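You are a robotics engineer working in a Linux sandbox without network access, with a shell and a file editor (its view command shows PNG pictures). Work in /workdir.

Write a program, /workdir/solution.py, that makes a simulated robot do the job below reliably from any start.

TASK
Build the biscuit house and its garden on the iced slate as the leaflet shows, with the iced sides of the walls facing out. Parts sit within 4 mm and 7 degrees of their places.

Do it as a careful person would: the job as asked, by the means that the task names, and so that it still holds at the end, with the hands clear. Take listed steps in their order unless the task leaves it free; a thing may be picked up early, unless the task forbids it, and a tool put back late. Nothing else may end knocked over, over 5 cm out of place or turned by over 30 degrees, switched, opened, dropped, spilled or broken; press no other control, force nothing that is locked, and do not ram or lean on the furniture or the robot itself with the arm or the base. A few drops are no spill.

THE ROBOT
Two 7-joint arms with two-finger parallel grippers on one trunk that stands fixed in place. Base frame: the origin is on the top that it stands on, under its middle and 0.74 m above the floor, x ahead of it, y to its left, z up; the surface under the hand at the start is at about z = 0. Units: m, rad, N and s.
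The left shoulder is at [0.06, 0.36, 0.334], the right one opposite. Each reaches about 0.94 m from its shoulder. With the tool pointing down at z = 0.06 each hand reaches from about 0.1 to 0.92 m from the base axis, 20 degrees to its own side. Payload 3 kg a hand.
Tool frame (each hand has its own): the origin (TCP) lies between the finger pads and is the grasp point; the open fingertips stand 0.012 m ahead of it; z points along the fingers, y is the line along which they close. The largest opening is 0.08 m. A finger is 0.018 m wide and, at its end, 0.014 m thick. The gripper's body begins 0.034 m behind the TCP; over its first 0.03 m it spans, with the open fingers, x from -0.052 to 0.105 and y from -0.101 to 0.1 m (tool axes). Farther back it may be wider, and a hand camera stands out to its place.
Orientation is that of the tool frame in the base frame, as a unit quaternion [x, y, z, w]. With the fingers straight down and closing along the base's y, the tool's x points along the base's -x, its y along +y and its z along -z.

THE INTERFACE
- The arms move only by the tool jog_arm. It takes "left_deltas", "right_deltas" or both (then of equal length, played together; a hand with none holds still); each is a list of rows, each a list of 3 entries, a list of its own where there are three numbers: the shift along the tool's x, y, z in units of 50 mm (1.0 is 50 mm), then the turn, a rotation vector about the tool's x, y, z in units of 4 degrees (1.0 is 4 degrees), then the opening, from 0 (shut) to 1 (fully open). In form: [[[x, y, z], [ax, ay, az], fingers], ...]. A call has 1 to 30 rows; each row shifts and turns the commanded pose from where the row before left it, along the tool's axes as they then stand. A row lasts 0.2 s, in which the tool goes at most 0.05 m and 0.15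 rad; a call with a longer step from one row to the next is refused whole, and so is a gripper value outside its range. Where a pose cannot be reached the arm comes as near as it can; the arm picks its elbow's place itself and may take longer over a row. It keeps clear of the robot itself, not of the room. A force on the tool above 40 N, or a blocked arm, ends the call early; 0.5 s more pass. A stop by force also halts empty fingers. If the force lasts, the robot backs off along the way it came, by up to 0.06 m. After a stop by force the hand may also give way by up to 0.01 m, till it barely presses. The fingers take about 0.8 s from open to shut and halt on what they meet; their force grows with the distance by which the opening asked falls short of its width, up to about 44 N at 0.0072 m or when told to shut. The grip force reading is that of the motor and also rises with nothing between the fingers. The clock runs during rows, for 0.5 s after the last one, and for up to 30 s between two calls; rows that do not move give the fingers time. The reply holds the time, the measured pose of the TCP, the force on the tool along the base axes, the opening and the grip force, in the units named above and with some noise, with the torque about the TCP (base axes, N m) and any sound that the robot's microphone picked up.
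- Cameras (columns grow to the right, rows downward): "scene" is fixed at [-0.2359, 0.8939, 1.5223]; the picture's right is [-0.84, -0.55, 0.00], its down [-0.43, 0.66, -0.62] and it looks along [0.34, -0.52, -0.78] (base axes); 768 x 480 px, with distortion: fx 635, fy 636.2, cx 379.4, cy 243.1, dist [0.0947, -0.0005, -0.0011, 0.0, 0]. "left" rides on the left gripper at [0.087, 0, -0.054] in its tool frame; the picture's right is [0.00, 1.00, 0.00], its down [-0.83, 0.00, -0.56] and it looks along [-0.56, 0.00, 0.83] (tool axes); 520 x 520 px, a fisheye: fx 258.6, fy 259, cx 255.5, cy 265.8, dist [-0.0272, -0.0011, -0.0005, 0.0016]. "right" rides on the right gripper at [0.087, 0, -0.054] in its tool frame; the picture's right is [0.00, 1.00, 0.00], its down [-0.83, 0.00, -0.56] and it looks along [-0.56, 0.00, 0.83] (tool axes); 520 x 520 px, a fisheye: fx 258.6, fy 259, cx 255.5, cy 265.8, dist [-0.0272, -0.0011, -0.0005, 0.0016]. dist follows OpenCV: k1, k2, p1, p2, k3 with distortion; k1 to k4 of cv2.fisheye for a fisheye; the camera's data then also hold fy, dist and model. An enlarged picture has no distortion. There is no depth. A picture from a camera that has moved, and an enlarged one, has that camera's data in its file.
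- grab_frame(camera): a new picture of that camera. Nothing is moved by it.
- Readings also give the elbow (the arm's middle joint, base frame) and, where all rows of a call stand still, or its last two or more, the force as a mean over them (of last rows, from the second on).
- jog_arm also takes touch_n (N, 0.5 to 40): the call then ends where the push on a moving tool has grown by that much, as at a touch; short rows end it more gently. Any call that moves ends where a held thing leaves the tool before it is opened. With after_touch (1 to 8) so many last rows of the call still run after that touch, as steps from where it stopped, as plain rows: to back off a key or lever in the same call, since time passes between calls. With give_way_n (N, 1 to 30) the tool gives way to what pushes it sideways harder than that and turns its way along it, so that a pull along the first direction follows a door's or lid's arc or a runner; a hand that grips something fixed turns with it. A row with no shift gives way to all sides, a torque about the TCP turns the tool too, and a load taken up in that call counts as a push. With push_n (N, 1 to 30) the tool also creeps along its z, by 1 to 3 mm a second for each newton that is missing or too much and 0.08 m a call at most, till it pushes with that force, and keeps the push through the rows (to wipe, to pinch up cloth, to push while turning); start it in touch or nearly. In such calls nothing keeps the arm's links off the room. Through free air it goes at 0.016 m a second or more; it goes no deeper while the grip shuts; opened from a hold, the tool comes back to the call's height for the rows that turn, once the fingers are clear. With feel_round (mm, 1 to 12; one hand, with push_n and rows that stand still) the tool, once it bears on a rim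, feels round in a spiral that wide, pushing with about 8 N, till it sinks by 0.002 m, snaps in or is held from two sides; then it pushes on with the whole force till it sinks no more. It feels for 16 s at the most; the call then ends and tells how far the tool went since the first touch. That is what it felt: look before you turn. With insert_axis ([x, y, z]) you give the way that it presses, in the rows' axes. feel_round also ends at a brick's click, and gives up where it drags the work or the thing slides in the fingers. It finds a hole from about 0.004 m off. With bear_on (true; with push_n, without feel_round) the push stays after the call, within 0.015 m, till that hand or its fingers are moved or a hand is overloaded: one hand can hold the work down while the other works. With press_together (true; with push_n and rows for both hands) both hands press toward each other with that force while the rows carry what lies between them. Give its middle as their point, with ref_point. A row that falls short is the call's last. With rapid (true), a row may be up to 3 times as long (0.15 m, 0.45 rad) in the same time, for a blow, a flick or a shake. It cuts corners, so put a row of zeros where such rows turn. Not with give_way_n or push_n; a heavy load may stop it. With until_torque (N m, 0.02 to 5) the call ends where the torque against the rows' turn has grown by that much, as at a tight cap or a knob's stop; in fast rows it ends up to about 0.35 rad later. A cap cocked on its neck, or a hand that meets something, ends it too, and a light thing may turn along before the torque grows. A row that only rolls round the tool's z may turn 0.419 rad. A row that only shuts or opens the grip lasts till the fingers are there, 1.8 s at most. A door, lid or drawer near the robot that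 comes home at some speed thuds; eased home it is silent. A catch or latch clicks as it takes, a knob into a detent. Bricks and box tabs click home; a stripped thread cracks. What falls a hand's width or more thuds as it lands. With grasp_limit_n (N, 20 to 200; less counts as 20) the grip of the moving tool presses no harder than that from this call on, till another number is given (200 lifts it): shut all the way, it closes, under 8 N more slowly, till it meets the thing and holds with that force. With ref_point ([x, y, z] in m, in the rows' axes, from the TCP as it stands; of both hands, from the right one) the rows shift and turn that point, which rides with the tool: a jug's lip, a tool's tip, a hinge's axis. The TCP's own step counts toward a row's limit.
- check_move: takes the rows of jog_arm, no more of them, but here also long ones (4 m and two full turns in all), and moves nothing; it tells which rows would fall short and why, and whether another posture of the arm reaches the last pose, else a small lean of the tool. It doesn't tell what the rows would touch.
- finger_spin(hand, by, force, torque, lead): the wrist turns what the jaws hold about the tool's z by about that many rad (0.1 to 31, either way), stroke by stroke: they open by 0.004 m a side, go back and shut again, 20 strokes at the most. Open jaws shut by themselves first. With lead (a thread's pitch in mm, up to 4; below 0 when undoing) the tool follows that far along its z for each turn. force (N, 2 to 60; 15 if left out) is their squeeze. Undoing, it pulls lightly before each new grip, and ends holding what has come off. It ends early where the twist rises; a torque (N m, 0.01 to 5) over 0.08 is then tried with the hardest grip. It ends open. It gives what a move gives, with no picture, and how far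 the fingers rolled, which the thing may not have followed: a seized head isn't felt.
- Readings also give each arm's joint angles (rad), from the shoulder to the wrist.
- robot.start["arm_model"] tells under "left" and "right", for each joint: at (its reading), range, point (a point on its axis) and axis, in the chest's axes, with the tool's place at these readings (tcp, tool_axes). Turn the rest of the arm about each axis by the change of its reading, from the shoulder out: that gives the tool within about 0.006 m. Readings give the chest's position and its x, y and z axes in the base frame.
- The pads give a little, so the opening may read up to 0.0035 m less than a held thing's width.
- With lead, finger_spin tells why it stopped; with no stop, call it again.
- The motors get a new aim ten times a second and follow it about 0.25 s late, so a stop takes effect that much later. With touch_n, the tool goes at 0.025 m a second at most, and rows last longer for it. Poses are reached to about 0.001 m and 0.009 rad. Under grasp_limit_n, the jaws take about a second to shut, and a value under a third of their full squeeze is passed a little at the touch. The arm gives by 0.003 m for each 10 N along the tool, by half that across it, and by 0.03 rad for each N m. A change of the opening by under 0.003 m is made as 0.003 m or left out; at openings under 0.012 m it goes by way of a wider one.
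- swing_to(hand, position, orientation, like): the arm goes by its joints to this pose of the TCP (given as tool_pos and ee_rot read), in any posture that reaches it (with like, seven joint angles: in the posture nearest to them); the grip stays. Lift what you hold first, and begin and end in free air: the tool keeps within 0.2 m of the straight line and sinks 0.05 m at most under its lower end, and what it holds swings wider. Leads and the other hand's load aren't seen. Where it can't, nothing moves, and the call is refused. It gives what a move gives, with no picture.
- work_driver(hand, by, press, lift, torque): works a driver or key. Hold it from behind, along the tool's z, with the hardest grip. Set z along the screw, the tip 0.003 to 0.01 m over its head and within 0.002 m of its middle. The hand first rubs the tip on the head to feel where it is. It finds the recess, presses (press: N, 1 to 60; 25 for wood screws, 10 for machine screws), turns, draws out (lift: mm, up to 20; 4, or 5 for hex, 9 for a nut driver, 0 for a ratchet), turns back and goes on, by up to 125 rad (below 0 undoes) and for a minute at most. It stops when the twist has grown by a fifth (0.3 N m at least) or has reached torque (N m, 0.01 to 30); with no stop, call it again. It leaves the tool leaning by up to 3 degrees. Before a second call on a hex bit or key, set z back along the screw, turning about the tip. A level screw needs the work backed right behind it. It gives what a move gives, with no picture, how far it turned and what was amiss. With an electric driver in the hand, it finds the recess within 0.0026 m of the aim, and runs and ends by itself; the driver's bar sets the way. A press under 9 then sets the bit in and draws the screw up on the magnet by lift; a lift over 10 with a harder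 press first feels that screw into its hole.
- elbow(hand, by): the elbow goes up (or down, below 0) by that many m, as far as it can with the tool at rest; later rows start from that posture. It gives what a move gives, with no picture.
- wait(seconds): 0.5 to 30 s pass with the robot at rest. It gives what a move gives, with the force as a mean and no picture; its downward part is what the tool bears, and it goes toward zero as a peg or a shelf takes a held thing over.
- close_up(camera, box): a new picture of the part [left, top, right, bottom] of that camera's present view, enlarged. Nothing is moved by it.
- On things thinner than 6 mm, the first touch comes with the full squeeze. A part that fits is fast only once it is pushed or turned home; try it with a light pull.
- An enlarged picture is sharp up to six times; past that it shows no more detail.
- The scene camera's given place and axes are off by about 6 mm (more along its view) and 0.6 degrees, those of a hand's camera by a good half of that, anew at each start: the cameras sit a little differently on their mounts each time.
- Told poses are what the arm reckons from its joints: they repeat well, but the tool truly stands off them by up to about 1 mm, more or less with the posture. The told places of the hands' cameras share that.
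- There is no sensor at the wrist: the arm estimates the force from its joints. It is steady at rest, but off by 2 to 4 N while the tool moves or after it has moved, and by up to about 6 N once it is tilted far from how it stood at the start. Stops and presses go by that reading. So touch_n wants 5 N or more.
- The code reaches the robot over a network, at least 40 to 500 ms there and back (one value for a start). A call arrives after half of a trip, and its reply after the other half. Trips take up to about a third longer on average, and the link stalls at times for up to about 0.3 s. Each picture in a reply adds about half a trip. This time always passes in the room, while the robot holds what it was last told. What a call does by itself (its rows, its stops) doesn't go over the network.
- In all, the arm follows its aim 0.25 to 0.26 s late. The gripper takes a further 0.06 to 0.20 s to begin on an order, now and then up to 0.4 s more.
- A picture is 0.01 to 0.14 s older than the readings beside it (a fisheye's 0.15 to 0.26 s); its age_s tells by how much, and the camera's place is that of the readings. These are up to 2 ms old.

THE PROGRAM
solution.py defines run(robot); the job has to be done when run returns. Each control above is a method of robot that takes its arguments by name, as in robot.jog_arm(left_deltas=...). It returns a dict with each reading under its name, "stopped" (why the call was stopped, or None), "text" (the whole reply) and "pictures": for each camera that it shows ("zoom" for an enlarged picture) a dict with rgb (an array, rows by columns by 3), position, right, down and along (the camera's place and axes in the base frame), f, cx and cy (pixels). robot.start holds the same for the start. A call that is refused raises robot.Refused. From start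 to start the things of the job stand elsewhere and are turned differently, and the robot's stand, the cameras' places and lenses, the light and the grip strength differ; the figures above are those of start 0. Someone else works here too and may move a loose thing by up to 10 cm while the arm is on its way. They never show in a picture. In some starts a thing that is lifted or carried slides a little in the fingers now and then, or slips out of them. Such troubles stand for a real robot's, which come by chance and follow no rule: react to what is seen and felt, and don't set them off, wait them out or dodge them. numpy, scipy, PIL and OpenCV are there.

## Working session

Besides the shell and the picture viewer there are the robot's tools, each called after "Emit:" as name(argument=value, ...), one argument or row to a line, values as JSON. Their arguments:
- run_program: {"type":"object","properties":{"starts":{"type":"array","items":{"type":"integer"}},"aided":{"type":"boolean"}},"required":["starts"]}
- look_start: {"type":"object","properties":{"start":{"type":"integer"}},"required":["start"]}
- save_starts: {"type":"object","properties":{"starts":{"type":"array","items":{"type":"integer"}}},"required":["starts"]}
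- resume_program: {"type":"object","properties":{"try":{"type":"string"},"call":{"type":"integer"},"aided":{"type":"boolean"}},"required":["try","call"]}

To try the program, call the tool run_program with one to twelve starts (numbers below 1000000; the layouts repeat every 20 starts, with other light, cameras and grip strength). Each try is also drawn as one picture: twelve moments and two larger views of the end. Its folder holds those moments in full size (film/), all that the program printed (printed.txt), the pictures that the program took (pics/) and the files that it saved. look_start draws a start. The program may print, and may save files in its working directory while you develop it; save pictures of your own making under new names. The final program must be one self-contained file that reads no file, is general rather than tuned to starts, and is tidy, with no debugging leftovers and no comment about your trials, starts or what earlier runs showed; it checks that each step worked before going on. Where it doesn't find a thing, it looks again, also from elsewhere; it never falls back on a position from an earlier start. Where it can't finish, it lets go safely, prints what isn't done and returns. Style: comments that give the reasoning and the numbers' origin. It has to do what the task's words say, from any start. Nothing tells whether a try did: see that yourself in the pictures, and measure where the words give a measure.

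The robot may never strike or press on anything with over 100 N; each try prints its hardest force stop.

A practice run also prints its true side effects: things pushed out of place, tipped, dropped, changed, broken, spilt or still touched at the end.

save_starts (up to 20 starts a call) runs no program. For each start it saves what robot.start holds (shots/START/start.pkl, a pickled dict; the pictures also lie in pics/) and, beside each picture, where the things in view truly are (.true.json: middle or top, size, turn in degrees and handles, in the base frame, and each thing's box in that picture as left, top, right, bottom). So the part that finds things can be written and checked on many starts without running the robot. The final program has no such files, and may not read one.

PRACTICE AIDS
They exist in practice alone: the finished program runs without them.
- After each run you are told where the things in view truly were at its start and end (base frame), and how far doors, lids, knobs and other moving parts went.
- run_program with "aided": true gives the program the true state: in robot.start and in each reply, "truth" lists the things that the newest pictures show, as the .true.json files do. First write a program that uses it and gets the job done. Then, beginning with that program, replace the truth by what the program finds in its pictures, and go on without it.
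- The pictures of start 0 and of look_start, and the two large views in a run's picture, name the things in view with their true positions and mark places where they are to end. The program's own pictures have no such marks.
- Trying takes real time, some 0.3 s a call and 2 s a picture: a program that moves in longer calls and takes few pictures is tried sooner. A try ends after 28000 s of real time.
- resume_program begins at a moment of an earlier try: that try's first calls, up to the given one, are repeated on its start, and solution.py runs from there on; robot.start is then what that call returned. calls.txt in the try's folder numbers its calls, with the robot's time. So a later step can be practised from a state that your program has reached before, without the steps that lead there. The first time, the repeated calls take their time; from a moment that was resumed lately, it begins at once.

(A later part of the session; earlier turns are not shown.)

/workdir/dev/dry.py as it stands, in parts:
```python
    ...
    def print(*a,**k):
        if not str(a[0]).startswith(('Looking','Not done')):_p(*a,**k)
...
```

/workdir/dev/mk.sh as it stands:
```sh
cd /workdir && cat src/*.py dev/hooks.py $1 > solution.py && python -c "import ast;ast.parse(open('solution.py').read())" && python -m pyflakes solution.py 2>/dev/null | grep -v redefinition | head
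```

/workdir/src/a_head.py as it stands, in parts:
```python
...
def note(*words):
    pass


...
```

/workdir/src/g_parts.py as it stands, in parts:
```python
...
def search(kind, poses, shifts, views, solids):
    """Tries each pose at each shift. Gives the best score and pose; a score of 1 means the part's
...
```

Emit:
run_program(
  starts=[40,41,42,43,44,45,46,47],
)

```text
start 40: the program ran to its end; ended at 973 s after 623 calls; force stops 0; side effects: house tip broken; picture: runs/019_start40/film.png
truly, at the start (base frame, m): iced slate middle [0.339, -0.046, 0.014], turned -84.0 degrees; door gable middle [0.395, 0.302, 0.054], turned -90.0 degrees; biscuit wall middle [0.395, 0.173, 0.036], turned -90.0 degrees; biscuit roof middle [0.42, -0.265, 0.031], turned -90.0 degrees; biscuit fence middle [0.325, 0.338, 0.026], turned -90.0 degrees; round window gable middle [0.46, 0.302, 0.054], turned -90.0 degrees; biscuit wall middle [0.46, 0.173, 0.036], turned -90.0 degrees; biscuit roof middle [0.42, -0.36, 0.031], turned -90.0 degrees; biscuit fence middle [0.325, 0.258, 0.026], turned -90.0 degrees; wafer roll middle [0.259, 0.295, 0.024], turned 0.0 degrees; sugar snowman middle [0.264, 0.192, 0.034], turned 148.0 degrees; chocolate stick middle [0.46, -0.445, 0.046], turned -90.0 degrees; large star biscuit middle [0.28, -0.26, 0.016], turned -90.0 degrees; medium star biscuit middle [0.28, -0.393, 0.016], turned -90.0 degrees; small star biscuit middle [0.28, -0.332, 0.016], turned -90.0 degrees; tiny star biscuit middle [0.211, -0.532, 0.006], turned -131.0 degrees
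truly, at the end (base frame, m): iced slate middle [0.339, -0.046, 0.014], turned -84.0 degrees; door gable middle [0.395, 0.302, 0.054], turned -90.0 degrees; biscuit wall middle [0.395, 0.173, 0.036], turned -90.0 degrees; biscuit roof middle [0.42, -0.265, 0.031], turned -90.0 degrees; biscuit fence middle [0.325, 0.338, 0.026], turned -90.0 degrees; round window gable middle [0.46, 0.302, 0.054], turned -90.0 degrees; biscuit wall middle [0.46, 0.173, 0.036], turned -90.0 degrees; biscuit roof middle [0.42, -0.36, 0.031], turned -90.0 degrees; biscuit fence middle [0.325, 0.258, 0.026], turned -90.0 degrees; wafer roll middle [0.259, 0.295, 0.024], turned 0.0 degrees; sugar snowman middle [0.264, 0.192, 0.034], turned 148.0 degrees; chocolate stick middle [0.378, -0.132, 0.052], turned -66.0 degrees; large star biscuit middle [0.377, -0.132, 0.034], turned -83.0 degrees; medium star biscuit middle [0.378, -0.132, 0.045], turned -26.0 degrees; small star biscuit middle [0.379, -0.132, 0.056], turned -145.0 degrees; tiny star biscuit middle [0.379, -0.131, 0.067], turned -84.0 degrees
Looking again: the meringue tip does not go into its place.
Looking again: the meringue tip does not go into its place.
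Looking again: no meringue tip was found.
Looking again: no meringue tip was found.
dev cap

start 41: the program ran to its end; ended at 940 s after 551 calls; force stops 0; side effects: none; picture: runs/019_start41/film.png
truly, at the start (base frame, m): iced slate middle [0.332, -0.046, 0.014], turned -100.0 degrees; door gable middle [0.395, 0.302, 0.054], turned -90.0 degrees; biscuit wall middle [0.395, 0.173, 0.036], turned -90.0 degrees; biscuit roof middle [0.42, -0.265, 0.031], turned -90.0 degrees; biscuit fence middle [0.325, 0.338, 0.026], turned -90.0 degrees; round window gable middle [0.46, 0.302, 0.054], turned -90.0 degrees; biscuit wall middle [0.46, 0.173, 0.036], turned -90.0 degrees; biscuit roof middle [0.42, -0.36, 0.031], turned -90.0 degrees; biscuit fence middle [0.325, 0.258, 0.026], turned -90.0 degrees; wafer roll middle [0.259, 0.295, 0.024], turned 0.0 degrees; sugar snowman middle [0.16, 0.254, 0.024], turned 111.0 degrees; chocolate stick middle [0.46, -0.445, 0.046], turned -90.0 degrees; large star biscuit middle [0.395, -0.449, 0.016], turned -169.0 degrees; medium star biscuit middle [0.238, -0.528, 0.006], turned 179.0 degrees; small star biscuit middle [0.258, -0.34, 0.016], turned 176.0 degrees; tiny star biscuit middle [0.28, -0.45, 0.016], turned -90.0 degrees
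truly, at the end (base frame, m): iced slate middle [0.332, -0.046, 0.014], turned -100.0 degrees; door gable middle [0.395, 0.302, 0.054], turned -90.0 degrees; biscuit wall middle [0.395, 0.173, 0.036], turned -90.0 degrees; biscuit roof middle [0.42, -0.265, 0.031], turned -90.0 degrees; biscuit fence middle [0.252, -0.036, 0.032], turned -100.0 degrees; round window gable middle [0.46, 0.302, 0.054], turned -90.0 degrees; biscuit wall middle [0.46, 0.173, 0.036], turned -90.0 degrees; biscuit roof middle [0.42, -0.36, 0.031], turned -90.0 degrees; biscuit fence middle [0.268, 0.054, 0.032], turned 80.0 degrees; wafer roll middle [0.259, 0.294, 0.024], turned 0.0 degrees; sugar snowman middle [0.255, -0.119, 0.04], turned -25.0 degrees; large star biscuit middle [0.345, -0.14, 0.034], turned -41.0 degrees; medium star biscuit middle [0.345, -0.139, 0.045], turned 80.0 degrees; small star biscuit middle [0.345, -0.14, 0.056], turned 139.0 degrees; tiny star biscuit middle [0.345, -0.14, 0.067], turned -94.0 degrees; meringue tip middle [0.345, -0.14, 0.089], turned -176.0 degrees
Looking again: the hand met something on its way to the large star.

start 42: the program ran to its end; ended at 954 s after 486 calls; force stops 0; side effects: none; picture: runs/019_start42/film.png
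truly, at the start (base frame, m): iced slate middle [0.279, -0.038, 0.014], turned 95.0 degrees; door gable middle [0.395, 0.302, 0.054], turned -90.0 degrees; biscuit wall middle [0.395, 0.173, 0.036], turned -90.0 degrees; biscuit roof middle [0.42, -0.265, 0.031], turned -90.0 degrees; biscuit fence middle [0.325, 0.338, 0.026], turned -90.0 degrees; round window gable middle [0.46, 0.302, 0.054], turned -90.0 degrees; biscuit wall middle [0.46, 0.173, 0.036], turned -90.0 degrees; biscuit roof middle [0.42, -0.36, 0.031], turned -90.0 degrees; biscuit fence middle [0.325, 0.258, 0.026], turned -90.0 degrees; wafer roll middle [0.259, 0.295, 0.024], turned 0.0 degrees; sugar snowman middle [0.17, 0.259, 0.024], turned 124.0 degrees; chocolate stick middle [0.46, -0.445, 0.046], turned -90.0 degrees; large star biscuit middle [0.289, -0.237, 0.016], turned 88.0 degrees; medium star biscuit middle [0.28, -0.393, 0.016], turned -90.0 degrees; small star biscuit middle [0.28, -0.332, 0.016], turned -90.0 degrees; tiny star biscuit middle [0.256, -0.534, 0.006], turned -76.0 degrees
truly, at the end (base frame, m): iced slate middle [0.279, -0.038, 0.014], turned 95.0 degrees; door gable middle [0.395, 0.302, 0.054], turned -90.0 degrees; biscuit wall middle [0.395, 0.173, 0.036], turned -90.0 degrees; biscuit roof middle [0.42, -0.265, 0.031], turned -90.0 degrees; biscuit fence middle [0.358, -0.028, 0.032], turned -85.0 degrees; round window gable middle [0.46, 0.302, 0.054], turned -90.0 degrees; biscuit wall middle [0.46, 0.173, 0.036], turned -90.0 degrees; biscuit roof middle [0.42, -0.36, 0.031], turned -90.0 degrees; biscuit fence middle [0.366, -0.12, 0.032], turned 95.0 degrees; wafer roll middle [0.26, 0.295, 0.024], turned -1.0 degrees; sugar snowman middle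 [0.333, 0.051, 0.04], turned 158.0 degrees; large star biscuit middle [0.242, 0.049, 0.034], turned 36.0 degrees; medium star biscuit middle [0.242, 0.05, 0.045], turned -27.0 degrees; small star biscuit middle [0.242, 0.049, 0.056], turned -85.0 degrees; tiny star biscuit middle [0.242, 0.049, 0.067], turned 94.0 degrees; meringue tip middle [0.242, 0.05, 0.089], turned 10.0 degrees

start 43: the program ran to its end; ended at 840 s after 496 calls; force stops 0; side effects: none; picture: runs/019_start43/film.png
truly, at the start (base frame, m): iced slate middle [0.344, 0.045, 0.014], turned -92.0 degrees; door gable middle [0.393, 0.395, 0.054], turned -92.0 degrees; biscuit wall middle [0.388, 0.266, 0.036], turned -92.0 degrees; biscuit roof middle [0.42, -0.165, 0.031], turned -90.0 degrees; biscuit fence middle [0.324, 0.434, 0.026], turned -92.0 degrees; round window gable middle [0.458, 0.393, 0.054], turned -92.0 degrees; biscuit wall middle [0.453, 0.264, 0.036], turned -92.0 degrees; biscuit roof middle [0.42, -0.26, 0.031], turned -90.0 degrees; biscuit fence middle [0.321, 0.354, 0.026], turned -92.0 degrees; wafer roll middle [0.256, 0.393, 0.024], turned -2.0 degrees; sugar snowman middle [0.351, 0.31, 0.034], turned -4.0 degrees; chocolate stick middle [0.46, -0.345, 0.046], turned -90.0 degrees; large star biscuit middle [0.281, -0.138, 0.016], turned -73.0 degrees; medium star biscuit middle [0.28, -0.293, 0.016], turned -90.0 degrees; small star biscuit middle [0.28, -0.232, 0.016], turned -90.0 degrees; tiny star biscuit middle [0.26, -0.351, 0.016], turned -147.0 degrees
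truly, at the end (base frame, m): iced slate middle [0.344, 0.045, 0.014], turned -92.0 degrees; door gable middle [0.393, 0.395, 0.054], turned -92.0 degrees; biscuit wall middle [0.388, 0.266, 0.036], turned -92.0 degrees; biscuit roof middle [0.42, -0.165, 0.031], turned -90.0 degrees; biscuit fence middle [0.264, 0.043, 0.032], turned 88.0 degrees; round window gable middle [0.458, 0.393, 0.054], turned -92.0 degrees; biscuit wall middle [0.453, 0.264, 0.036], turned -92.0 degrees; biscuit roof middle [0.42, -0.26, 0.031], turned -90.0 degrees; biscuit fence middle [0.267, 0.135, 0.032], turned -93.0 degrees; wafer roll middle [0.257, 0.394, 0.024], turned -3.0 degrees; sugar snowman middle [0.279, -0.038, 0.04], turned 178.0 degrees; large star biscuit middle [0.369, -0.047, 0.034], turned 87.0 degrees; medium star biscuit middle [0.37, -0.046, 0.045], turned -93.0 degrees; small star biscuit middle [0.37, -0.047, 0.056], turned -32.0 degrees; tiny star biscuit middle [0.37, -0.047, 0.067], turned -152.0 degrees; meringue tip middle [0.368, -0.047, 0.089], turned 80.0 degrees

start 44: the program ran to its end; ended at 883 s after 561 calls; force stops 0; side effects: house tip broken; picture: runs/019_start44/film.png
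truly, at the start (base frame, m): iced slate middle [0.322, 0.051, 0.014], turned -23.0 degrees; door gable middle [0.39, 0.401, 0.054], turned -92.0 degrees; biscuit wall middle [0.387, 0.272, 0.036], turned -92.0 degrees; biscuit roof middle [0.42, -0.165, 0.031], turned -90.0 degrees; biscuit fence middle [0.321, 0.439, 0.026], turned -92.0 degrees; round window gable middle [0.455, 0.399, 0.054], turned -92.0 degrees; biscuit wall middle [0.452, 0.27, 0.036], turned -92.0 degrees; biscuit roof middle [0.42, -0.26, 0.031], turned -90.0 degrees; biscuit fence middle [0.319, 0.359, 0.026], turned -92.0 degrees; wafer roll middle [0.254, 0.397, 0.024], turned -2.0 degrees; sugar snowman middle [0.222, 0.284, 0.034], turned 10.0 degrees; chocolate stick middle [0.46, -0.345, 0.046], turned -90.0 degrees; large star biscuit middle [0.28, -0.16, 0.016], turned -90.0 degrees; medium star biscuit middle [0.28, -0.293, 0.016], turned -90.0 degrees; small star biscuit middle [0.28, -0.232, 0.016], turned -90.0 degrees; tiny star biscuit middle [0.28, -0.35, 0.016], turned -90.0 degrees
truly, at the end (base frame, m): iced slate middle [0.322, 0.051, 0.014], turned -23.0 degrees; door gable middle [0.39, 0.401, 0.054], turned -92.0 degrees; biscuit wall middle [0.387, 0.272, 0.036], turned -92.0 degrees; biscuit roof middle [0.42, -0.164, 0.031], turned -90.0 degrees; biscuit fence middle [0.321, 0.439, 0.026], turned -92.0 degrees; round window gable middle [0.455, 0.399, 0.054], turned -92.0 degrees; biscuit wall middle [0.452, 0.27, 0.036], turned -92.0 degrees; biscuit roof middle [0.42, -0.26, 0.031], turned -90.0 degrees; biscuit fence middle [0.319, 0.359, 0.026], turned -92.0 degrees; wafer roll middle [0.255, 0.396, 0.024], turned -1.0 degrees; sugar snowman middle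 [0.222, 0.284, 0.034], turned 10.0 degrees; chocolate stick middle [0.416, 0.044, 0.052], turned -68.0 degrees; large star biscuit middle [0.416, 0.044, 0.034], turned -141.0 degrees; medium star biscuit middle [0.416, 0.044, 0.045], turned 37.0 degrees; small star biscuit middle [0.416, 0.044, 0.056], turned 37.0 degrees; tiny star biscuit middle [0.417, 0.044, 0.067], turned -142.0 degrees
Looking again: the fingers closed to 12 mm on the meringue tip.
Looking again: the meringue tip is no longer where it was seen.
Looking again: the fingers closed to 11 mm on the meringue tip.
Looking again: no meringue tip was found.
dev cap

start 45: the program ran to its end; ended at 1046 s after 624 calls; force stops 0; side effects: house tip broken; house base is still touched; picture: runs/019_start45/film.png
truly, at the start (base frame, m): iced slate middle [0.339, -0.048, 0.014], turned 91.0 degrees; door gable middle [0.395, 0.302, 0.054], turned -90.0 degrees; biscuit wall middle [0.395, 0.173, 0.036], turned -90.0 degrees; biscuit roof middle [0.42, -0.265, 0.031], turned -90.0 degrees; biscuit fence middle [0.325, 0.338, 0.026], turned -90.0 degrees; round window gable middle [0.46, 0.302, 0.054], turned -90.0 degrees; biscuit wall middle [0.46, 0.173, 0.036], turned -90.0 degrees; biscuit roof middle [0.42, -0.36, 0.031], turned -90.0 degrees; biscuit fence middle [0.325, 0.258, 0.026], turned -90.0 degrees; wafer roll middle [0.259, 0.295, 0.024], turned 0.0 degrees; sugar snowman middle [0.243, 0.164, 0.034], turned 28.0 degrees; chocolate stick middle [0.46, -0.445, 0.046], turned -90.0 degrees; large star biscuit middle [0.266, -0.25, 0.016], turned -73.0 degrees; medium star biscuit middle [0.28, -0.393, 0.016], turned -90.0 degrees; small star biscuit middle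 [0.264, -0.323, 0.016], turned -147.0 degrees; tiny star biscuit middle [0.235, -0.529, 0.006], turned -132.0 degrees
truly, at the end (base frame, m): iced slate middle [0.354, -0.029, 0.014], turned 94.0 degrees; door gable middle [0.395, 0.302, 0.054], turned -90.0 degrees; biscuit wall middle [0.395, 0.173, 0.036], turned -90.0 degrees; biscuit roof middle [0.42, -0.265, 0.031], turned -90.0 degrees; biscuit fence middle [0.325, 0.338, 0.026], turned -90.0 degrees; round window gable middle [0.46, 0.302, 0.054], turned -90.0 degrees; biscuit wall middle [0.46, 0.173, 0.036], turned -90.0 degrees; biscuit roof middle [0.42, -0.36, 0.031], turned -90.0 degrees; biscuit fence middle [0.325, 0.258, 0.026], turned -90.0 degrees; wafer roll middle [0.26, 0.294, 0.024], turned 0.0 degrees; sugar snowman middle [0.243, 0.164, 0.034], turned 28.0 degrees; chocolate stick middle [0.318, 0.059, 0.052], turned -44.0 degrees; large star biscuit middle [0.318, 0.059, 0.034], turned -86.0 degrees; medium star biscuit middle [0.318, 0.059, 0.045], turned 34.0 degrees; small star biscuit middle [0.319, 0.059, 0.056], turned -25.0 degrees; tiny star biscuit middle [0.319, 0.059, 0.067], turned 153.0 degrees
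Looking again: the tiny star is no longer where it was seen.
Looking again: the meringue tip did not stay in its place.
Looking again: the meringue tip did not stay in its place.
Looking again: the meringue tip does not go into its place.
dev cap

start 46: the program ran to its end; ended at 83 s after 63 calls; force stops 0; side effects: none; picture: runs/019_start46/film.png
truly, at the start (base frame, m): iced slate middle [0.333, 0.065, 0.014], turned -92.0 degrees; door gable middle [0.395, 0.402, 0.054], turned -90.0 degrees; biscuit wall middle [0.395, 0.273, 0.036], turned -90.0 degrees; biscuit roof middle [0.42, -0.165, 0.031], turned -90.0 degrees; biscuit fence middle [0.325, 0.438, 0.026], turned -90.0 degrees; round window gable middle [0.46, 0.402, 0.054], turned -90.0 degrees; biscuit wall middle [0.46, 0.273, 0.036], turned -90.0 degrees; biscuit roof middle [0.42, -0.26, 0.031], turned -90.0 degrees; biscuit fence middle [0.325, 0.358, 0.026], turned -90.0 degrees; wafer roll middle [0.259, 0.395, 0.024], turned 0.0 degrees; sugar snowman middle [0.32, 0.499, 0.024], turned -10.0 degrees; chocolate stick middle [0.46, -0.345, 0.046], turned -90.0 degrees; large star biscuit middle [0.284, -0.123, 0.016], turned 92.0 degrees; medium star biscuit middle [0.28, -0.293, 0.016], turned -90.0 degrees; small star biscuit middle [0.265, -0.231, 0.016], turned 146.0 degrees; tiny star biscuit middle [0.28, -0.35, 0.016], turned -90.0 degrees
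truly, at the end (base frame, m): iced slate middle [0.333, 0.065, 0.014], turned -92.0 degrees; door gable middle [0.395, 0.402, 0.054], turned -90.0 degrees; biscuit wall middle [0.395, 0.273, 0.036], turned -90.0 degrees; biscuit roof middle [0.42, -0.165, 0.031], turned -90.0 degrees; biscuit fence middle [0.325, 0.438, 0.026], turned -90.0 degrees; round window gable middle [0.46, 0.402, 0.054], turned -90.0 degrees; biscuit wall middle [0.46, 0.273, 0.036], turned -90.0 degrees; biscuit roof middle [0.42, -0.26, 0.031], turned -90.0 degrees; biscuit fence middle [0.325, 0.358, 0.026], turned -90.0 degrees; wafer roll middle [0.259, 0.395, 0.024], turned 0.0 degrees; sugar snowman middle [0.32, 0.499, 0.024], turned -10.0 degrees; chocolate stick middle [0.46, -0.345, 0.046], turned -90.0 degrees; large star biscuit middle [0.284, -0.123, 0.016], turned 92.0 degrees; medium star biscuit middle [0.28, -0.293, 0.016], turned -90.0 degrees; small star biscuit middle [0.265, -0.231, 0.016], turned 146.0 degrees; tiny star biscuit middle [0.28, -0.35, 0.016], turned -90.0 degrees
Traceback (most recent call last):
  File "solution.py", line 2394, in run
    try:_run(robot)
        ~~~~^^^^^^^
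  File "solution.py", line 2330, in run
    builder.build()
    ~~~~~~~~~~~~~^^
  File "solution.py", line 2429, in build
    note('PLAN roll',plan.arm.hand,round(plan.cost,2),show(plan.grasp))
                     ^^^^^^^^
AttributeError: 'NoneType' object has no attribute 'arm'

start 47: the program ran to its end; ended at 1158 s after 708 calls; force stops 0; side effects: house ridge broken; house tip broken; picture: runs/019_start47/film.png
truly, at the start (base frame, m): iced slate middle [0.318, 0.052, 0.014], turned -28.0 degrees; door gable middle [0.395, 0.402, 0.054], turned -90.0 degrees; biscuit wall middle [0.395, 0.273, 0.036], turned -90.0 degrees; biscuit roof middle [0.42, -0.165, 0.031], turned -90.0 degrees; biscuit fence middle [0.325, 0.438, 0.026], turned -90.0 degrees; round window gable middle [0.46, 0.402, 0.054], turned -90.0 degrees; biscuit wall middle [0.46, 0.273, 0.036], turned -90.0 degrees; biscuit roof middle [0.42, -0.26, 0.031], turned -90.0 degrees; biscuit fence middle [0.325, 0.358, 0.026], turned -90.0 degrees; wafer roll middle [0.259, 0.395, 0.024], turned 0.0 degrees; sugar snowman middle [0.261, 0.268, 0.034], turned 44.0 degrees; chocolate stick middle [0.46, -0.345, 0.046], turned -90.0 degrees; large star biscuit middle [0.28, -0.16, 0.016], turned -90.0 degrees; medium star biscuit middle [0.237, -0.427, 0.006], turned 137.0 degrees; small star biscuit middle [0.264, -0.229, 0.016], turned -63.0 degrees; tiny star biscuit middle [0.269, -0.342, 0.016], turned 16.0 degrees
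truly, at the end (base frame, m): iced slate middle [0.318, 0.052, 0.014], turned -28.0 degrees; door gable middle [0.395, 0.402, 0.054], turned -90.0 degrees; biscuit wall middle [0.395, 0.273, 0.036], turned -90.0 degrees; biscuit roof middle [0.42, -0.165, 0.031], turned -90.0 degrees; biscuit fence middle [0.325, 0.438, 0.026], turned -90.0 degrees; round window gable middle [0.46, 0.402, 0.054], turned -90.0 degrees; biscuit wall middle [0.46, 0.273, 0.036], turned -90.0 degrees; biscuit roof middle [0.42, -0.26, 0.031], turned -90.0 degrees; biscuit fence middle [0.325, 0.358, 0.026], turned -90.0 degrees; wafer roll middle [0.26, 0.396, 0.024], turned 1.0 degrees; sugar snowman middle [0.261, 0.268, 0.034], turned 44.0 degrees; chocolate stick middle [0.411, 0.036, 0.052], turned -133.0 degrees; large star biscuit middle [0.411, 0.037, 0.034], turned 92.0 degrees; medium star biscuit middle [0.411, 0.036, 0.045], turned 32.0 degrees; small star biscuit middle [0.411, 0.037, 0.056], turned 33.0 degrees; tiny star biscuit middle [0.411, 0.036, 0.067], turned 32.0 degrees
Looking again: the slate is not where it was.
Looking again: the meringue tip is no longer where it was seen.
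Looking again: no meringue tip was found.
Looking again: no meringue tip was found.
dev cap
```

```bash
cd /workdir; for s in 40 41 42 43 44 45 47; do echo "== $s"; grep -h "STAIR\|CARRIED\|ROLL FAILED" runs/019_start$s/log.txt | sed 's/STAIR //; s/wafer //; s/meringue //' | cut -c1-90 | head -24; done; grep -h " grip .* 0.02 " runs/019_start4[024]/log.txt | cut -c1-40
```

```text
== 40
  66  roll -0.001 0.0154 0.0 0.0154 0.0
  69  roll 0 0.0143 0.0 0.0143 0.1
  72  roll 0.0005 0.0136 0.7 0.0136 0.5
  82  CARRIED [-2.1 -0.3 0.6 0.1 -3.0 0.6] 0.0136 1.0
== 41
  66  roll -0.001 0.015 0.1 0.015 0.0
  69  roll 0 0.0132 1.1 0.0132 0.7
  72  roll 0.0005 0.0135 0.2 0.0135 1.0
  75  roll 0.001 0.0117 4.7 0.0117 5.1
  83  CARRIED [2.2 -1.2 -2.0 0.0 -1.7 0.4] 0.0117 4.9
 383  tip -0.001 0.0213 0.0 0.0213 0.1
 386  tip 0 0.0195 1.7 0.0195 1.6
 389  tip 0.0005 0.0192 3.4 0.0192 3.4
 392  tip 0.001 0.0183 6.7 0.0183 7.2
 395  tip 0.0015 0.0189 1.3 0.0189 1.2
 398  tip 0.002 0.0186 3.0 0.0186 2.4
== 42
  67  roll -0.001 0.0147 0.2 0.0147 0.1
  70  roll 0 0.0139 0.7 0.0139 0.0
  73  roll 0.0005 0.0139 0.2 0.0139 0.0
  76  roll 0.001 0.0132 0.7 0.0132 1.0
  79  roll 0.0015 0.0128 2.0 0.0128 1.5
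  87  CARRIED [-0.9 -1.0 -0.5 0.1 0.1 0.5] 0.0128 1.6
== 43
  77  roll -0.001 0.0151 0.0 0.0151 0.1
  80  roll 0 0.0151 0.1 0.0151 0.1
  83  roll 0.0005 0.0151 0.0 0.0151 0.0
  86  roll 0.001 0.0124 2.6 0.0124 2.4
  89  roll 0.0015 0.0122 2.4 0.0122 2.8
  92  roll 0.002 0.0111 7.4 0.0111 7.2
 100  CARRIED [1.7 -1.3 0.6 0.3 0.1 0.1] 0.0111 7.1
 316  tip -0.001 0.0205 0.0 0.0205 0.0
 319  tip 0 0.0197 1.3 0.0197 0.8
 322  tip 0.0005 0.0208 0.0 0.0208 0.1
 325  tip 0.001 0.0192 5.4 0.0192 5.2
 328  tip 0.0015 0.0194 4.1 0.0194 4.3
 331  tip 0.002 0.0189 3.2 0.0189 3.7
== 44
  70  roll -0.001 0.0146 0.0 0.0146 0.1
  73  roll 0 0.0138 0.4 0.0138 0.9
  76  roll 0.0005 0.0138 0.1 0.0138 0.0
  79  roll 0.001 0.0133 1.6 0.0135 1.8
  82  roll 0.0015 0.0135 1.5 0.0135 1.8
  85  roll 0.002 0.0093 14.3 0.0122 0.0
  88  roll 0.0025 0.0119 0.9 0.0119 1.2
  96  CARRIED [-0.4 1.1 -0.7 -0.2 -0.1 -0.2] 0.0119 1.3
== 45
  65  roll -0.001 0.0147 0.1 0.0147 0.0
  68  roll 0 0.0137 0.6 0.0137 0.3
  71  roll 0.0005 0.0137 0.2 0.0137 0.6
  74  roll 0.001 0.0132 1.2 0.0132 1.5
  77  roll 0.0015 0.0128 2.1 0.0128 1.7
  80  roll 0.002 0.0124 2.4 0.0124 2.5
  83  roll 0.0025 0.0122 2.7 0.0122 3.4
  86  roll 0.003 0.0122 2.9 0.0122 3.2
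  94  CARRIED [-0.3 -0.6 -0.1 0.2 0.1 0.7] 0.0122 3.6
 348  tip -0.001 0.0208 0.0 0.0208 0.0
 351  tip 0 0.0197 0.2 0.0197 0.1
 354  tip 0.0005 0.0208 0.1 0.0208 0.0
 357  tip 0.001 0.0191 5.1 0.0191 5.5
 360  tip 0.0015 0.0193 3.6 0.0193 3.7
 363  tip 0.002 0.0134 24.6 0.0185 0.1
 447  tip -0.001 0.021 0.1 0.021 0.1
 450  tip 0 0.0202 0.0 0.0202 0.0
 453  tip 0.0005 0.0197 0.1 0.0197 0.1
 456  tip 0.001 0.0178 0.0 0.0178 0.2
 459  tip 0.0015 0.0178 0.1 0.0178 0.0
 462  tip 0.002 0.0178 0.1 0.0178 0.1
 541  tip -0.001 0.0214 0.1 0.0214 0.0
 544  tip 0 0.0195 0.1 0.0195 0.1
 547  tip 0.0005 0.0195 0.1 0.0195 0.1
== 47
  70  roll -0.001 0.0151 0.0 0.0151 0.0
  73  roll 0 0.0151 0.0 0.0151 0.2
  76  roll 0.0005 0.0137 0.8 0.0137 0.3
  79  roll 0.001 0.0148 0.1 0.0148 0.1
  82  roll 0.0015 0.0122 3.0 0.0122 3.5
  85  roll 0.002 0.0119 0.1 0.0119 0.1
  88  roll 0.0025 0.0119 0.0 0.0119 0.1
  91  roll 0.003 0.0112 0.0 0.0112 0.1
  94  roll 0.004 0.0101 2.7 0.0101 3.0
  97  roll 0.005 0.0086 10.1 0.0083 15.2
 105  CARRIED [2.2 -1.6 -2.9 0.3 0.4 0.4] 0.0097 3.4
 321  tip -0.001 0.0209 0.1 0.0209 0.0
 324  tip 0 0.0198 0.0 0.0198 0.0
 327  tip 0.0005 0.0194 0.5 0.0194 1.1
 330  tip 0.001 0.0191 1.5 0.0191 1.3
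 333  tip 0.0015 0.0184 0.0 0.0184 0.1
 336  tip 0.002 0.0184 0.0 0.0184 0.1
 338  grip 0.014 0.02 [0.3 -0.2 0.5 0.3 
 296  grip 0.0168 0.02 [0.2 -0.3 0.2 0.2
 438  grip 0.0189 0.02 [0.2 0.3 -0.3 0.2
 306  grip 0.0116 0.02 [-0.4 0.1 -0.2 0.
 479  grip 0.011 0.02 [-0.2 0.2 0.0 0.1 
```

```bash
cd /workdir; t(){ sed -n "$2p" runs/019_start$1/trace.txt | python3 -c "
import sys,re
last=None;o=[]
for l in sys.stdin:
    w=l.split();g=re.search(r'(?:None|\]) (0\.\d+) (?:\[|None)',l[l.index('] [')+30:]);c=float(w[1])
    o.append('%s %s dt=%.1f %s'%(w[0],w[3][:3],c-(last or c),g and g[1]));last=c
print(' | '.join(o))"; }; t 44 67,89; echo; t 45 345,365; echo; t 47 67,99; echo; t 47 318,337; echo; t 43 74,93; echo; t 41 380,399
```

```text
67 jog dt=0.0 0.0236 | 68 jog dt=1.4 0.0196 | 69 jog dt=1.6 0.0146 | 70 wai dt=1.0 0.0146 | 71 jog dt=1.4 0.0196 | 72 jog dt=1.6 0.0138 | 73 wai dt=1.0 0.0138 | 74 jog dt=1.6 0.0198 | 75 jog dt=6.2 0.0138 | 76 wai dt=1.0 0.0138 | 77 jog dt=1.6 0.0198 | 78 jog dt=1.6 0.0133 | 79 wai dt=1.0 0.0135 | 80 jog dt=1.6 0.0195 | 81 jog dt=1.5 0.0135 | 82 wai dt=1.1 0.0135 | 83 jog dt=1.6 0.0205 | 84 jog dt=1.2 0.0093 | 85 wai dt=1.1 0.0122 | 86 jog dt=1.5 0.0202 | 87 jog dt=1.6 0.0119 | 88 wai dt=1.1 0.0119 | 89 jog dt=1.7 0.0119

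345 jog dt=0.0 0.0296 | 346 jog dt=1.4 0.0256 | 347 jog dt=1.7 0.0208 | 348 wai dt=1.2 0.0208 | 349 jog dt=1.6 0.0256 | 350 jog dt=1.6 0.0197 | 351 wai dt=1.2 0.0197 | 352 jog dt=1.6 0.0258 | 353 jog dt=1.7 0.0208 | 354 wai dt=1.1 0.0208 | 355 jog dt=1.7 0.0258 | 356 jog dt=2.1 0.0191 | 357 wai dt=1.2 0.0191 | 358 jog dt=1.6 0.0262 | 359 jog dt=1.7 0.0193 | 360 wai dt=1.1 0.0193 | 361 jog dt=1.7 0.0262 | 362 jog dt=2.4 0.0134 | 363 wai dt=1.2 0.0185 | 364 jog dt=1.9 0.0185 | 365 jog dt=2.2 0.0185

67 jog dt=0.0 0.0248 | 68 jog dt=1.8 0.0202 | 69 jog dt=1.6 0.0151 | 70 wai dt=1.0 0.0151 | 71 jog dt=1.6 0.0202 | 72 jog dt=1.6 0.0151 | 73 wai dt=1.0 0.0151 | 74 jog dt=1.6 0.0202 | 75 jog dt=1.6 0.0137 | 76 wai dt=1.0 0.0137 | 77 jog dt=1.6 0.0194 | 78 jog dt=1.6 0.0148 | 79 wai dt=1.0 0.0148 | 80 jog dt=1.6 0.0194 | 81 jog dt=1.8 0.0122 | 82 wai dt=1.1 0.0122 | 83 jog dt=1.6 0.0205 | 84 jog dt=2.1 0.0119 | 85 wai dt=1.0 0.0119 | 86 jog dt=1.6 0.0198 | 87 jog dt=1.5 0.0119 | 88 wai dt=1.1 0.0119 | 89 jog dt=1.6 0.0198 | 90 jog dt=1.6 0.0112 | 91 wai dt=1.0 0.0112 | 92 jog dt=1.6 0.0202 | 93 jog dt=2.5 0.0101 | 94 wai dt=1.0 0.0101 | 95 jog dt=1.6 0.0202 | 96 jog dt=1.3 0.0086 | 97 wai dt=1.1 0.0083 | 98 jog dt=1.6 0.0097 | 99 jog dt=2.0 0.0097

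318 jog dt=0.0 0.0295 | 319 jog dt=1.4 0.0256 | 320 jog dt=1.5 0.0209 | 321 wai dt=1.1 0.0209 | 322 jog dt=1.6 0.0256 | 323 jog dt=1.5 0.0198 | 324 wai dt=1.1 0.0198 | 325 jog dt=1.6 0.0256 | 326 jog dt=1.5 0.0194 | 327 wai dt=1.1 0.0194 | 328 jog dt=1.6 0.0263 | 329 jog dt=1.5 0.0191 | 330 wai dt=1.1 0.0191 | 331 jog dt=1.6 0.0259 | 332 jog dt=2.1 0.0184 | 333 wai dt=1.0 0.0184 | 334 jog dt=1.6 0.0263 | 335 jog dt=1.6 0.0184 | 336 wai dt=1.0 0.0184 | 337 jog dt=1.6 0.0184

74 jog dt=0.0 0.0251 | 75 jog dt=1.6 0.02 | 76 jog dt=1.5 0.0151 | 77 wai dt=1.1 0.0151 | 78 jog dt=1.5 0.02 | 79 jog dt=1.6 0.0151 | 80 wai dt=1.1 0.0151 | 81 jog dt=1.6 0.02 | 82 jog dt=1.6 0.0151 | 83 wai dt=1.0 0.0151 | 84 jog dt=1.6 0.02 | 85 jog dt=1.5 0.0124 | 86 wai dt=1.1 0.0124 | 87 jog dt=1.6 0.0194 | 88 jog dt=2.1 0.0122 | 89 wai dt=1.0 0.0122 | 90 jog dt=1.6 0.0203 | 91 jog dt=1.5 0.0111 | 92 wai dt=1.0 0.0111 | 93 jog dt=1.6 0.0111

380 jog dt=0.0 0.0291 | 381 jog dt=1.5 0.0261 | 382 jog dt=1.6 0.0213 | 383 wai dt=1.1 0.0213 | 384 jog dt=1.6 0.0261 | 385 jog dt=2.1 0.0195 | 386 wai dt=1.1 0.0195 | 387 jog dt=1.6 0.0255 | 388 jog dt=1.6 0.0192 | 389 wai dt=1.1 0.0192 | 390 jog dt=1.6 0.0264 | 391 jog dt=1.6 0.0183 | 392 wai dt=1.1 0.0183 | 393 jog dt=1.6 0.0261 | 394 jog dt=1.6 0.0189 | 395 wai dt=1.1 0.0189 | 396 jog dt=1.6 0.0258 | 397 jog dt=1.6 0.0186 | 398 wai dt=1.1 0.0186 | 399 jog dt=1.8 0.0186
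```

```bash
cd /workdir; cat > dev/p4.py <<'EOF'

def run(robot):
    rng=np.random.default_rng(1)
    def go(o,n=1,dz=0,**k):
        r=robot.jog_arm(left_deltas=[[[0,0,dz],[0,0,0],o/0.08]]*n,**k);return r
    for name,n,k in (('free1',1,{}),('free4',4,{}),('lim1',1,dict(grasp_limit_n=20)),('lim4',4,dict(grasp_limit_n=20)),('lift',1,dict(grasp_limit_n=200))):
        out=[]
        for d in (4,4,5,6,6,8,8,10,10,14,20,30,50):
            t=rng.uniform(12.5,19)
            a=go((t+d)/1000,n,**k);b=go(t/1000,n,**k);c=robot.wait(seconds=0.5)
            out.append('%d:%+.1f %+.1f %+.1f (%.1f)'%(d,a['left_finger_gap']*1000-t-d,b['left_finger_gap']*1000-t,c['left_finger_gap']*1000-t,b['clock']-a['clock']))
        note(name,' | '.join(out))
    r=robot.check_move(left_deltas=[[[0,0,0],[0,0,0],0.5]]);note(list(r),r['text'][:200])
    r=robot.grab_frame(camera='left');note(list(r))
EOF
sh dev/mk.sh dev/p4.py
```

```text
(no output)
```

Emit:
run_program(
  starts=[44,47],
)

```text
start 44: the program ran to its end; ended at 233 s after 197 calls; force stops 0; side effects: none; picture: runs/020_start44/film.png
truly, at the start (base frame, m): iced slate middle [0.322, 0.051, 0.014], turned -23.0 degrees; door gable middle [0.39, 0.401, 0.054], turned -92.0 degrees; biscuit wall middle [0.387, 0.272, 0.036], turned -92.0 degrees; biscuit roof middle [0.42, -0.165, 0.031], turned -90.0 degrees; biscuit fence middle [0.321, 0.439, 0.026], turned -92.0 degrees; round window gable middle [0.455, 0.399, 0.054], turned -92.0 degrees; biscuit wall middle [0.452, 0.27, 0.036], turned -92.0 degrees; biscuit roof middle [0.42, -0.26, 0.031], turned -90.0 degrees; biscuit fence middle [0.319, 0.359, 0.026], turned -92.0 degrees; wafer roll middle [0.254, 0.397, 0.024], turned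 -2.0 degrees; sugar snowman middle [0.222, 0.284, 0.034], turned 10.0 degrees; chocolate stick middle [0.46, -0.345, 0.046], turned -90.0 degrees; large star biscuit middle [0.28, -0.16, 0.016], turned -90.0 degrees; medium star biscuit middle [0.28, -0.293, 0.016], turned -90.0 degrees; small star biscuit middle [0.28, -0.232, 0.016], turned -90.0 degrees; tiny star biscuit middle [0.28, -0.35, 0.016], turned -90.0 degrees
truly, at the end (base frame, m): iced slate middle [0.322, 0.051, 0.014], turned -23.0 degrees; door gable middle [0.39, 0.401, 0.054], turned -92.0 degrees; biscuit wall middle [0.387, 0.272, 0.036], turned -92.0 degrees; biscuit roof middle [0.42, -0.165, 0.031], turned -90.0 degrees; biscuit fence middle [0.321, 0.439, 0.026], turned -92.0 degrees; round window gable middle [0.455, 0.399, 0.054], turned -92.0 degrees; biscuit wall middle [0.452, 0.27, 0.036], turned -92.0 degrees; biscuit roof middle [0.42, -0.26, 0.031], turned -90.0 degrees; biscuit fence middle [0.319, 0.359, 0.026], turned -92.0 degrees; wafer roll middle [0.254, 0.397, 0.024], turned -2.0 degrees; sugar snowman middle [0.222, 0.284, 0.034], turned 10.0 degrees; chocolate stick middle [0.46, -0.345, 0.046], turned -90.0 degrees; large star biscuit middle [0.28, -0.16, 0.016], turned -90.0 degrees; medium star biscuit middle [0.28, -0.293, 0.016], turned -90.0 degrees; small star biscuit middle [0.28, -0.232, 0.016], turned -90.0 degrees; tiny star biscuit middle [0.28, -0.35, 0.016], turned -90.0 degrees

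start 47: the program ran to its end; ended at 241 s after 197 calls; force stops 0; side effects: none; picture: runs/020_start47/film.png
truly, at the start (base frame, m): iced slate middle [0.318, 0.052, 0.014], turned -28.0 degrees; door gable middle [0.395, 0.402, 0.054], turned -90.0 degrees; biscuit wall middle [0.395, 0.273, 0.036], turned -90.0 degrees; biscuit roof middle [0.42, -0.165, 0.031], turned -90.0 degrees; biscuit fence middle [0.325, 0.438, 0.026], turned -90.0 degrees; round window gable middle [0.46, 0.402, 0.054], turned -90.0 degrees; biscuit wall middle [0.46, 0.273, 0.036], turned -90.0 degrees; biscuit roof middle [0.42, -0.26, 0.031], turned -90.0 degrees; biscuit fence middle [0.325, 0.358, 0.026], turned -90.0 degrees; wafer roll middle [0.259, 0.395, 0.024], turned 0.0 degrees; sugar snowman middle [0.261, 0.268, 0.034], turned 44.0 degrees; chocolate stick middle [0.46, -0.345, 0.046], turned -90.0 degrees; large star biscuit middle [0.28, -0.16, 0.016], turned -90.0 degrees; medium star biscuit middle [0.237, -0.427, 0.006], turned 137.0 degrees; small star biscuit middle [0.264, -0.229, 0.016], turned -63.0 degrees; tiny star biscuit middle [0.269, -0.342, 0.016], turned 16.0 degrees
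truly, at the end (base frame, m): iced slate middle [0.318, 0.052, 0.014], turned -28.0 degrees; door gable middle [0.395, 0.402, 0.054], turned -90.0 degrees; biscuit wall middle [0.395, 0.273, 0.036], turned -90.0 degrees; biscuit roof middle [0.42, -0.165, 0.031], turned -90.0 degrees; biscuit fence middle [0.325, 0.438, 0.026], turned -90.0 degrees; round window gable middle [0.46, 0.402, 0.054], turned -90.0 degrees; biscuit wall middle [0.46, 0.273, 0.036], turned -90.0 degrees; biscuit roof middle [0.42, -0.26, 0.031], turned -90.0 degrees; biscuit fence middle [0.325, 0.358, 0.026], turned -90.0 degrees; wafer roll middle [0.259, 0.395, 0.024], turned 0.0 degrees; sugar snowman middle [0.261, 0.268, 0.034], turned 44.0 degrees; chocolate stick middle [0.46, -0.345, 0.046], turned -90.0 degrees; large star biscuit middle [0.28, -0.16, 0.016], turned -90.0 degrees; medium star biscuit middle [0.237, -0.427, 0.006], turned 137.0 degrees; small star biscuit middle [0.264, -0.229, 0.016], turned -63.0 degrees; tiny star biscuit middle [0.269, -0.342, 0.016], turned 16.0 degrees
```

```bash
cd /workdir; cat runs/020_start4[47]/log.txt
```

```text
   0 free1 4:+0.2 +0.1 +0.1 (0.9) | 4:+0.3 +0.3 +0.3 (1.0) | 5:+0.6 -0.4 -0.4 (1.0) | 6:+0.3 +0.3 +0.3 (0.9) | 6:-1.5 +0.5 +0.5 (0.9) | 8:-0.3 -0.3 -0.3 (0.9) | 8:+0.1 +0.1 +0.1 (0.9) | 10:-0.2 -0.2 -0.2 (1.0) | 10:-0.1 -0.2 -0.2 (1.0) | 14:+0.2 +0.3 +0.3 (1.0) | 20:-0.4 -0.4 -0.4 (1.0) | 30:+0.0 -0.1 -0.1 (1.2) | 50:-0.0 -0.5 -0.5 (1.3)
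   0 free4 4:-0.5 -0.6 -0.6 (1.3) | 4:-1.5 -0.4 -0.4 (1.4) | 5:-0.3 -0.3 -0.3 (1.6) | 6:-0.3 -0.3 -0.3 (1.8) | 6:-0.0 -0.0 -0.0 (1.5) | 8:+0.3 +0.3 +0.3 (1.5) | 8:-0.1 -0.1 -0.1 (1.7) | 10:-0.3 -0.4 -0.4 (1.6) | 10:-0.2 -0.2 -0.2 (1.6) | 14:+0.4 +0.4 +0.4 (1.6) | 20:+0.1 +0.2 +0.2 (1.6) | 30:+0.3 +0.3 +0.3 (1.7) | 50:+0.5 -0.5 -0.5 (2.1)
   0 lim1 4:-0.3 -0.3 -0.3 (1.2) | 4:+0.4 +0.4 +0.4 (0.9) | 5:+0.2 +0.3 +0.3 (1.0) | 6:-0.0 -0.1 -0.1 (1.0) | 6:-0.2 -0.2 -0.2 (1.0) | 8:+0.4 +0.5 +0.5 (1.0) | 8:+0.2 +0.1 +0.1 (0.9) | 10:+0.2 +0.2 +0.2 (1.1) | 10:+0.2 +0.2 +0.2 (1.0) | 14:+0.2 +0.2 +0.2 (1.0) | 20:-0.1 -0.2 -0.2 (1.0) | 30:-0.3 -0.2 -0.2 (1.2) | 50:-0.3 -0.2 -0.2 (1.3)
   0 lim4 4:-1.6 -0.6 -0.6 (1.3) | 4:-0.3 -0.4 -0.4 (1.3) | 5:+0.3 +0.3 +0.3 (1.6) | 6:-0.1 -0.1 -0.1 (1.6) | 6:+0.2 +0.1 +0.1 (1.6) | 8:+0.3 +0.3 +0.3 (1.6) | 8:+0.5 +0.5 +0.5 (1.6) | 10:+0.5 +0.5 +0.5 (1.5) | 10:-0.1 -0.1 -0.1 (1.5) | 14:-0.2 -0.2 -0.2 (1.6) | 20:+0.5 +0.5 +0.5 (1.6) | 30:+0.4 +0.4 +0.4 (1.8) | 50:-0.3 -0.6 -0.6 (2.0)
   0 lift 4:-0.7 +0.4 +0.4 (1.3) | 4:+0.4 +0.4 +0.4 (0.9) | 5:-0.6 +0.4 +0.4 (1.0) | 6:+0.1 +0.1 +0.1 (1.0) | 6:+0.0 +0.0 +0.0 (1.0) | 8:+0.0 +0.0 +0.0 (1.0) | 8:-0.1 -0.1 -0.1 (1.0) | 10:-0.5 -0.5 -0.5 (1.0) | 10:-0.2 -0.2 -0.2 (1.0) | 14:-0.4 -0.4 -0.4 (0.9) | 20:+0.4 +0.3 +0.3 (1.1) | 30:-0.1 -0.2 -0.2 (1.2) | 50:+0.1 -0.4 -0.4 (1.2)
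   0 ['stopped', 'text', 'every row is in reach', 'pictures'] every row is in reach
   0 ['stopped', 'text', 'taken', 'pictures']
   0 free1 4:-0.0 -0.0 -0.0 (1.0) | 4:+0.3 +0.0 +0.0 (1.0) | 5:+0.3 +0.6 +0.6 (1.0) | 6:+0.1 +0.0 +0.0 (1.0) | 6:-1.8 +0.3 +0.3 (1.0) | 8:-0.3 -0.5 -0.5 (1.4) | 8:+0.0 +0.1 +0.1 (1.0) | 10:-0.4 -0.4 -0.4 (0.9) | 10:-0.2 -0.3 -0.3 (0.9) | 14:+0.3 +0.3 +0.3 (0.9) | 20:-0.7 -0.5 -0.5 (1.2) | 30:+0.1 -0.2 -0.2 (1.1) | 50:-0.2 -0.2 -0.2 (1.4)
   0 free4 4:-0.0 -0.0 -0.0 (1.4) | 4:-0.9 -0.1 -0.1 (1.4) | 5:+0.1 +0.1 +0.1 (1.6) | 6:+0.0 +0.3 +0.3 (1.6) | 6:+0.5 +0.4 +0.4 (1.6) | 8:-0.2 -0.1 -0.1 (1.6) | 8:+0.1 +0.2 +0.2 (1.6) | 10:+0.0 +0.2 +0.2 (1.6) | 10:+0.2 +0.1 +0.1 (1.6) | 14:-0.2 -0.2 -0.2 (1.8) | 20:-0.4 -0.5 -0.5 (1.6) | 30:-0.2 -0.4 -0.4 (1.8) | 50:+0.1 +0.4 +0.4 (1.8)
   0 lim1 4:+0.5 +0.6 +0.6 (1.0) | 4:+1.1 +0.1 +0.1 (1.0) | 5:-0.1 +0.2 +0.2 (0.8) | 6:-0.3 -0.4 -0.4 (1.0) | 6:-0.3 -0.4 -0.4 (1.0) | 8:+0.3 +0.4 +0.4 (1.0) | 8:-0.1 +0.0 +0.0 (1.0) | 10:-0.1 +0.1 +0.1 (1.4) | 10:+0.1 +0.1 +0.1 (1.2) | 14:-0.1 +0.2 +0.2 (1.3) | 20:+0.0 -0.2 -0.2 (1.6) | 30:-0.2 -0.4 -0.4 (1.7) | 50:+0.4 +1.8 +1.8 (2.5)
   0 lim4 4:+0.4 +0.1 +0.1 (1.5) | 4:+0.5 +0.6 +0.6 (1.5) | 5:-0.0 -0.0 -0.0 (1.5) | 6:-0.4 -0.2 -0.2 (1.5) | 6:+0.0 +0.9 +0.9 (1.5) | 8:-0.1 +0.4 +0.4 (1.5) | 8:-0.4 -0.0 -0.0 (1.5) | 10:+0.1 -0.0 -0.0 (1.7) | 10:+0.3 +0.2 +0.2 (1.7) | 14:+0.2 +0.2 +0.2 (1.9) | 20:-0.0 -0.2 -0.2 (2.1) | 30:-0.1 -0.0 -0.0 (2.6) | 50:-0.3 -0.3 -0.3 (3.1)
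   0 lift 4:-0.4 +0.7 +0.7 (1.3) | 4:-0.5 -0.4 -0.4 (1.3) | 5:-1.4 +0.7 +0.7 (1.3) | 6:+0.4 +0.3 +0.3 (1.0) | 6:+0.4 +0.3 +0.3 (1.0) | 8:+0.2 +0.3 +0.3 (1.0) | 8:+0.1 +0.2 +0.2 (1.0) | 10:-0.4 -0.5 -0.5 (1.0) | 10:+0.2 +0.1 +0.1 (1.0) | 14:-0.2 -0.3 -0.3 (1.0) | 20:-0.3 -0.5 -0.5 (1.0) | 30:+0.0 +0.1 +0.1 (1.2) | 50:-0.2 +0.5 +0.5 (1.4)
   0 ['stopped', 'text', 'every row is in reach', 'pictures'] every row is in reach
   0 ['stopped', 'text', 'taken', 'pictures']
```

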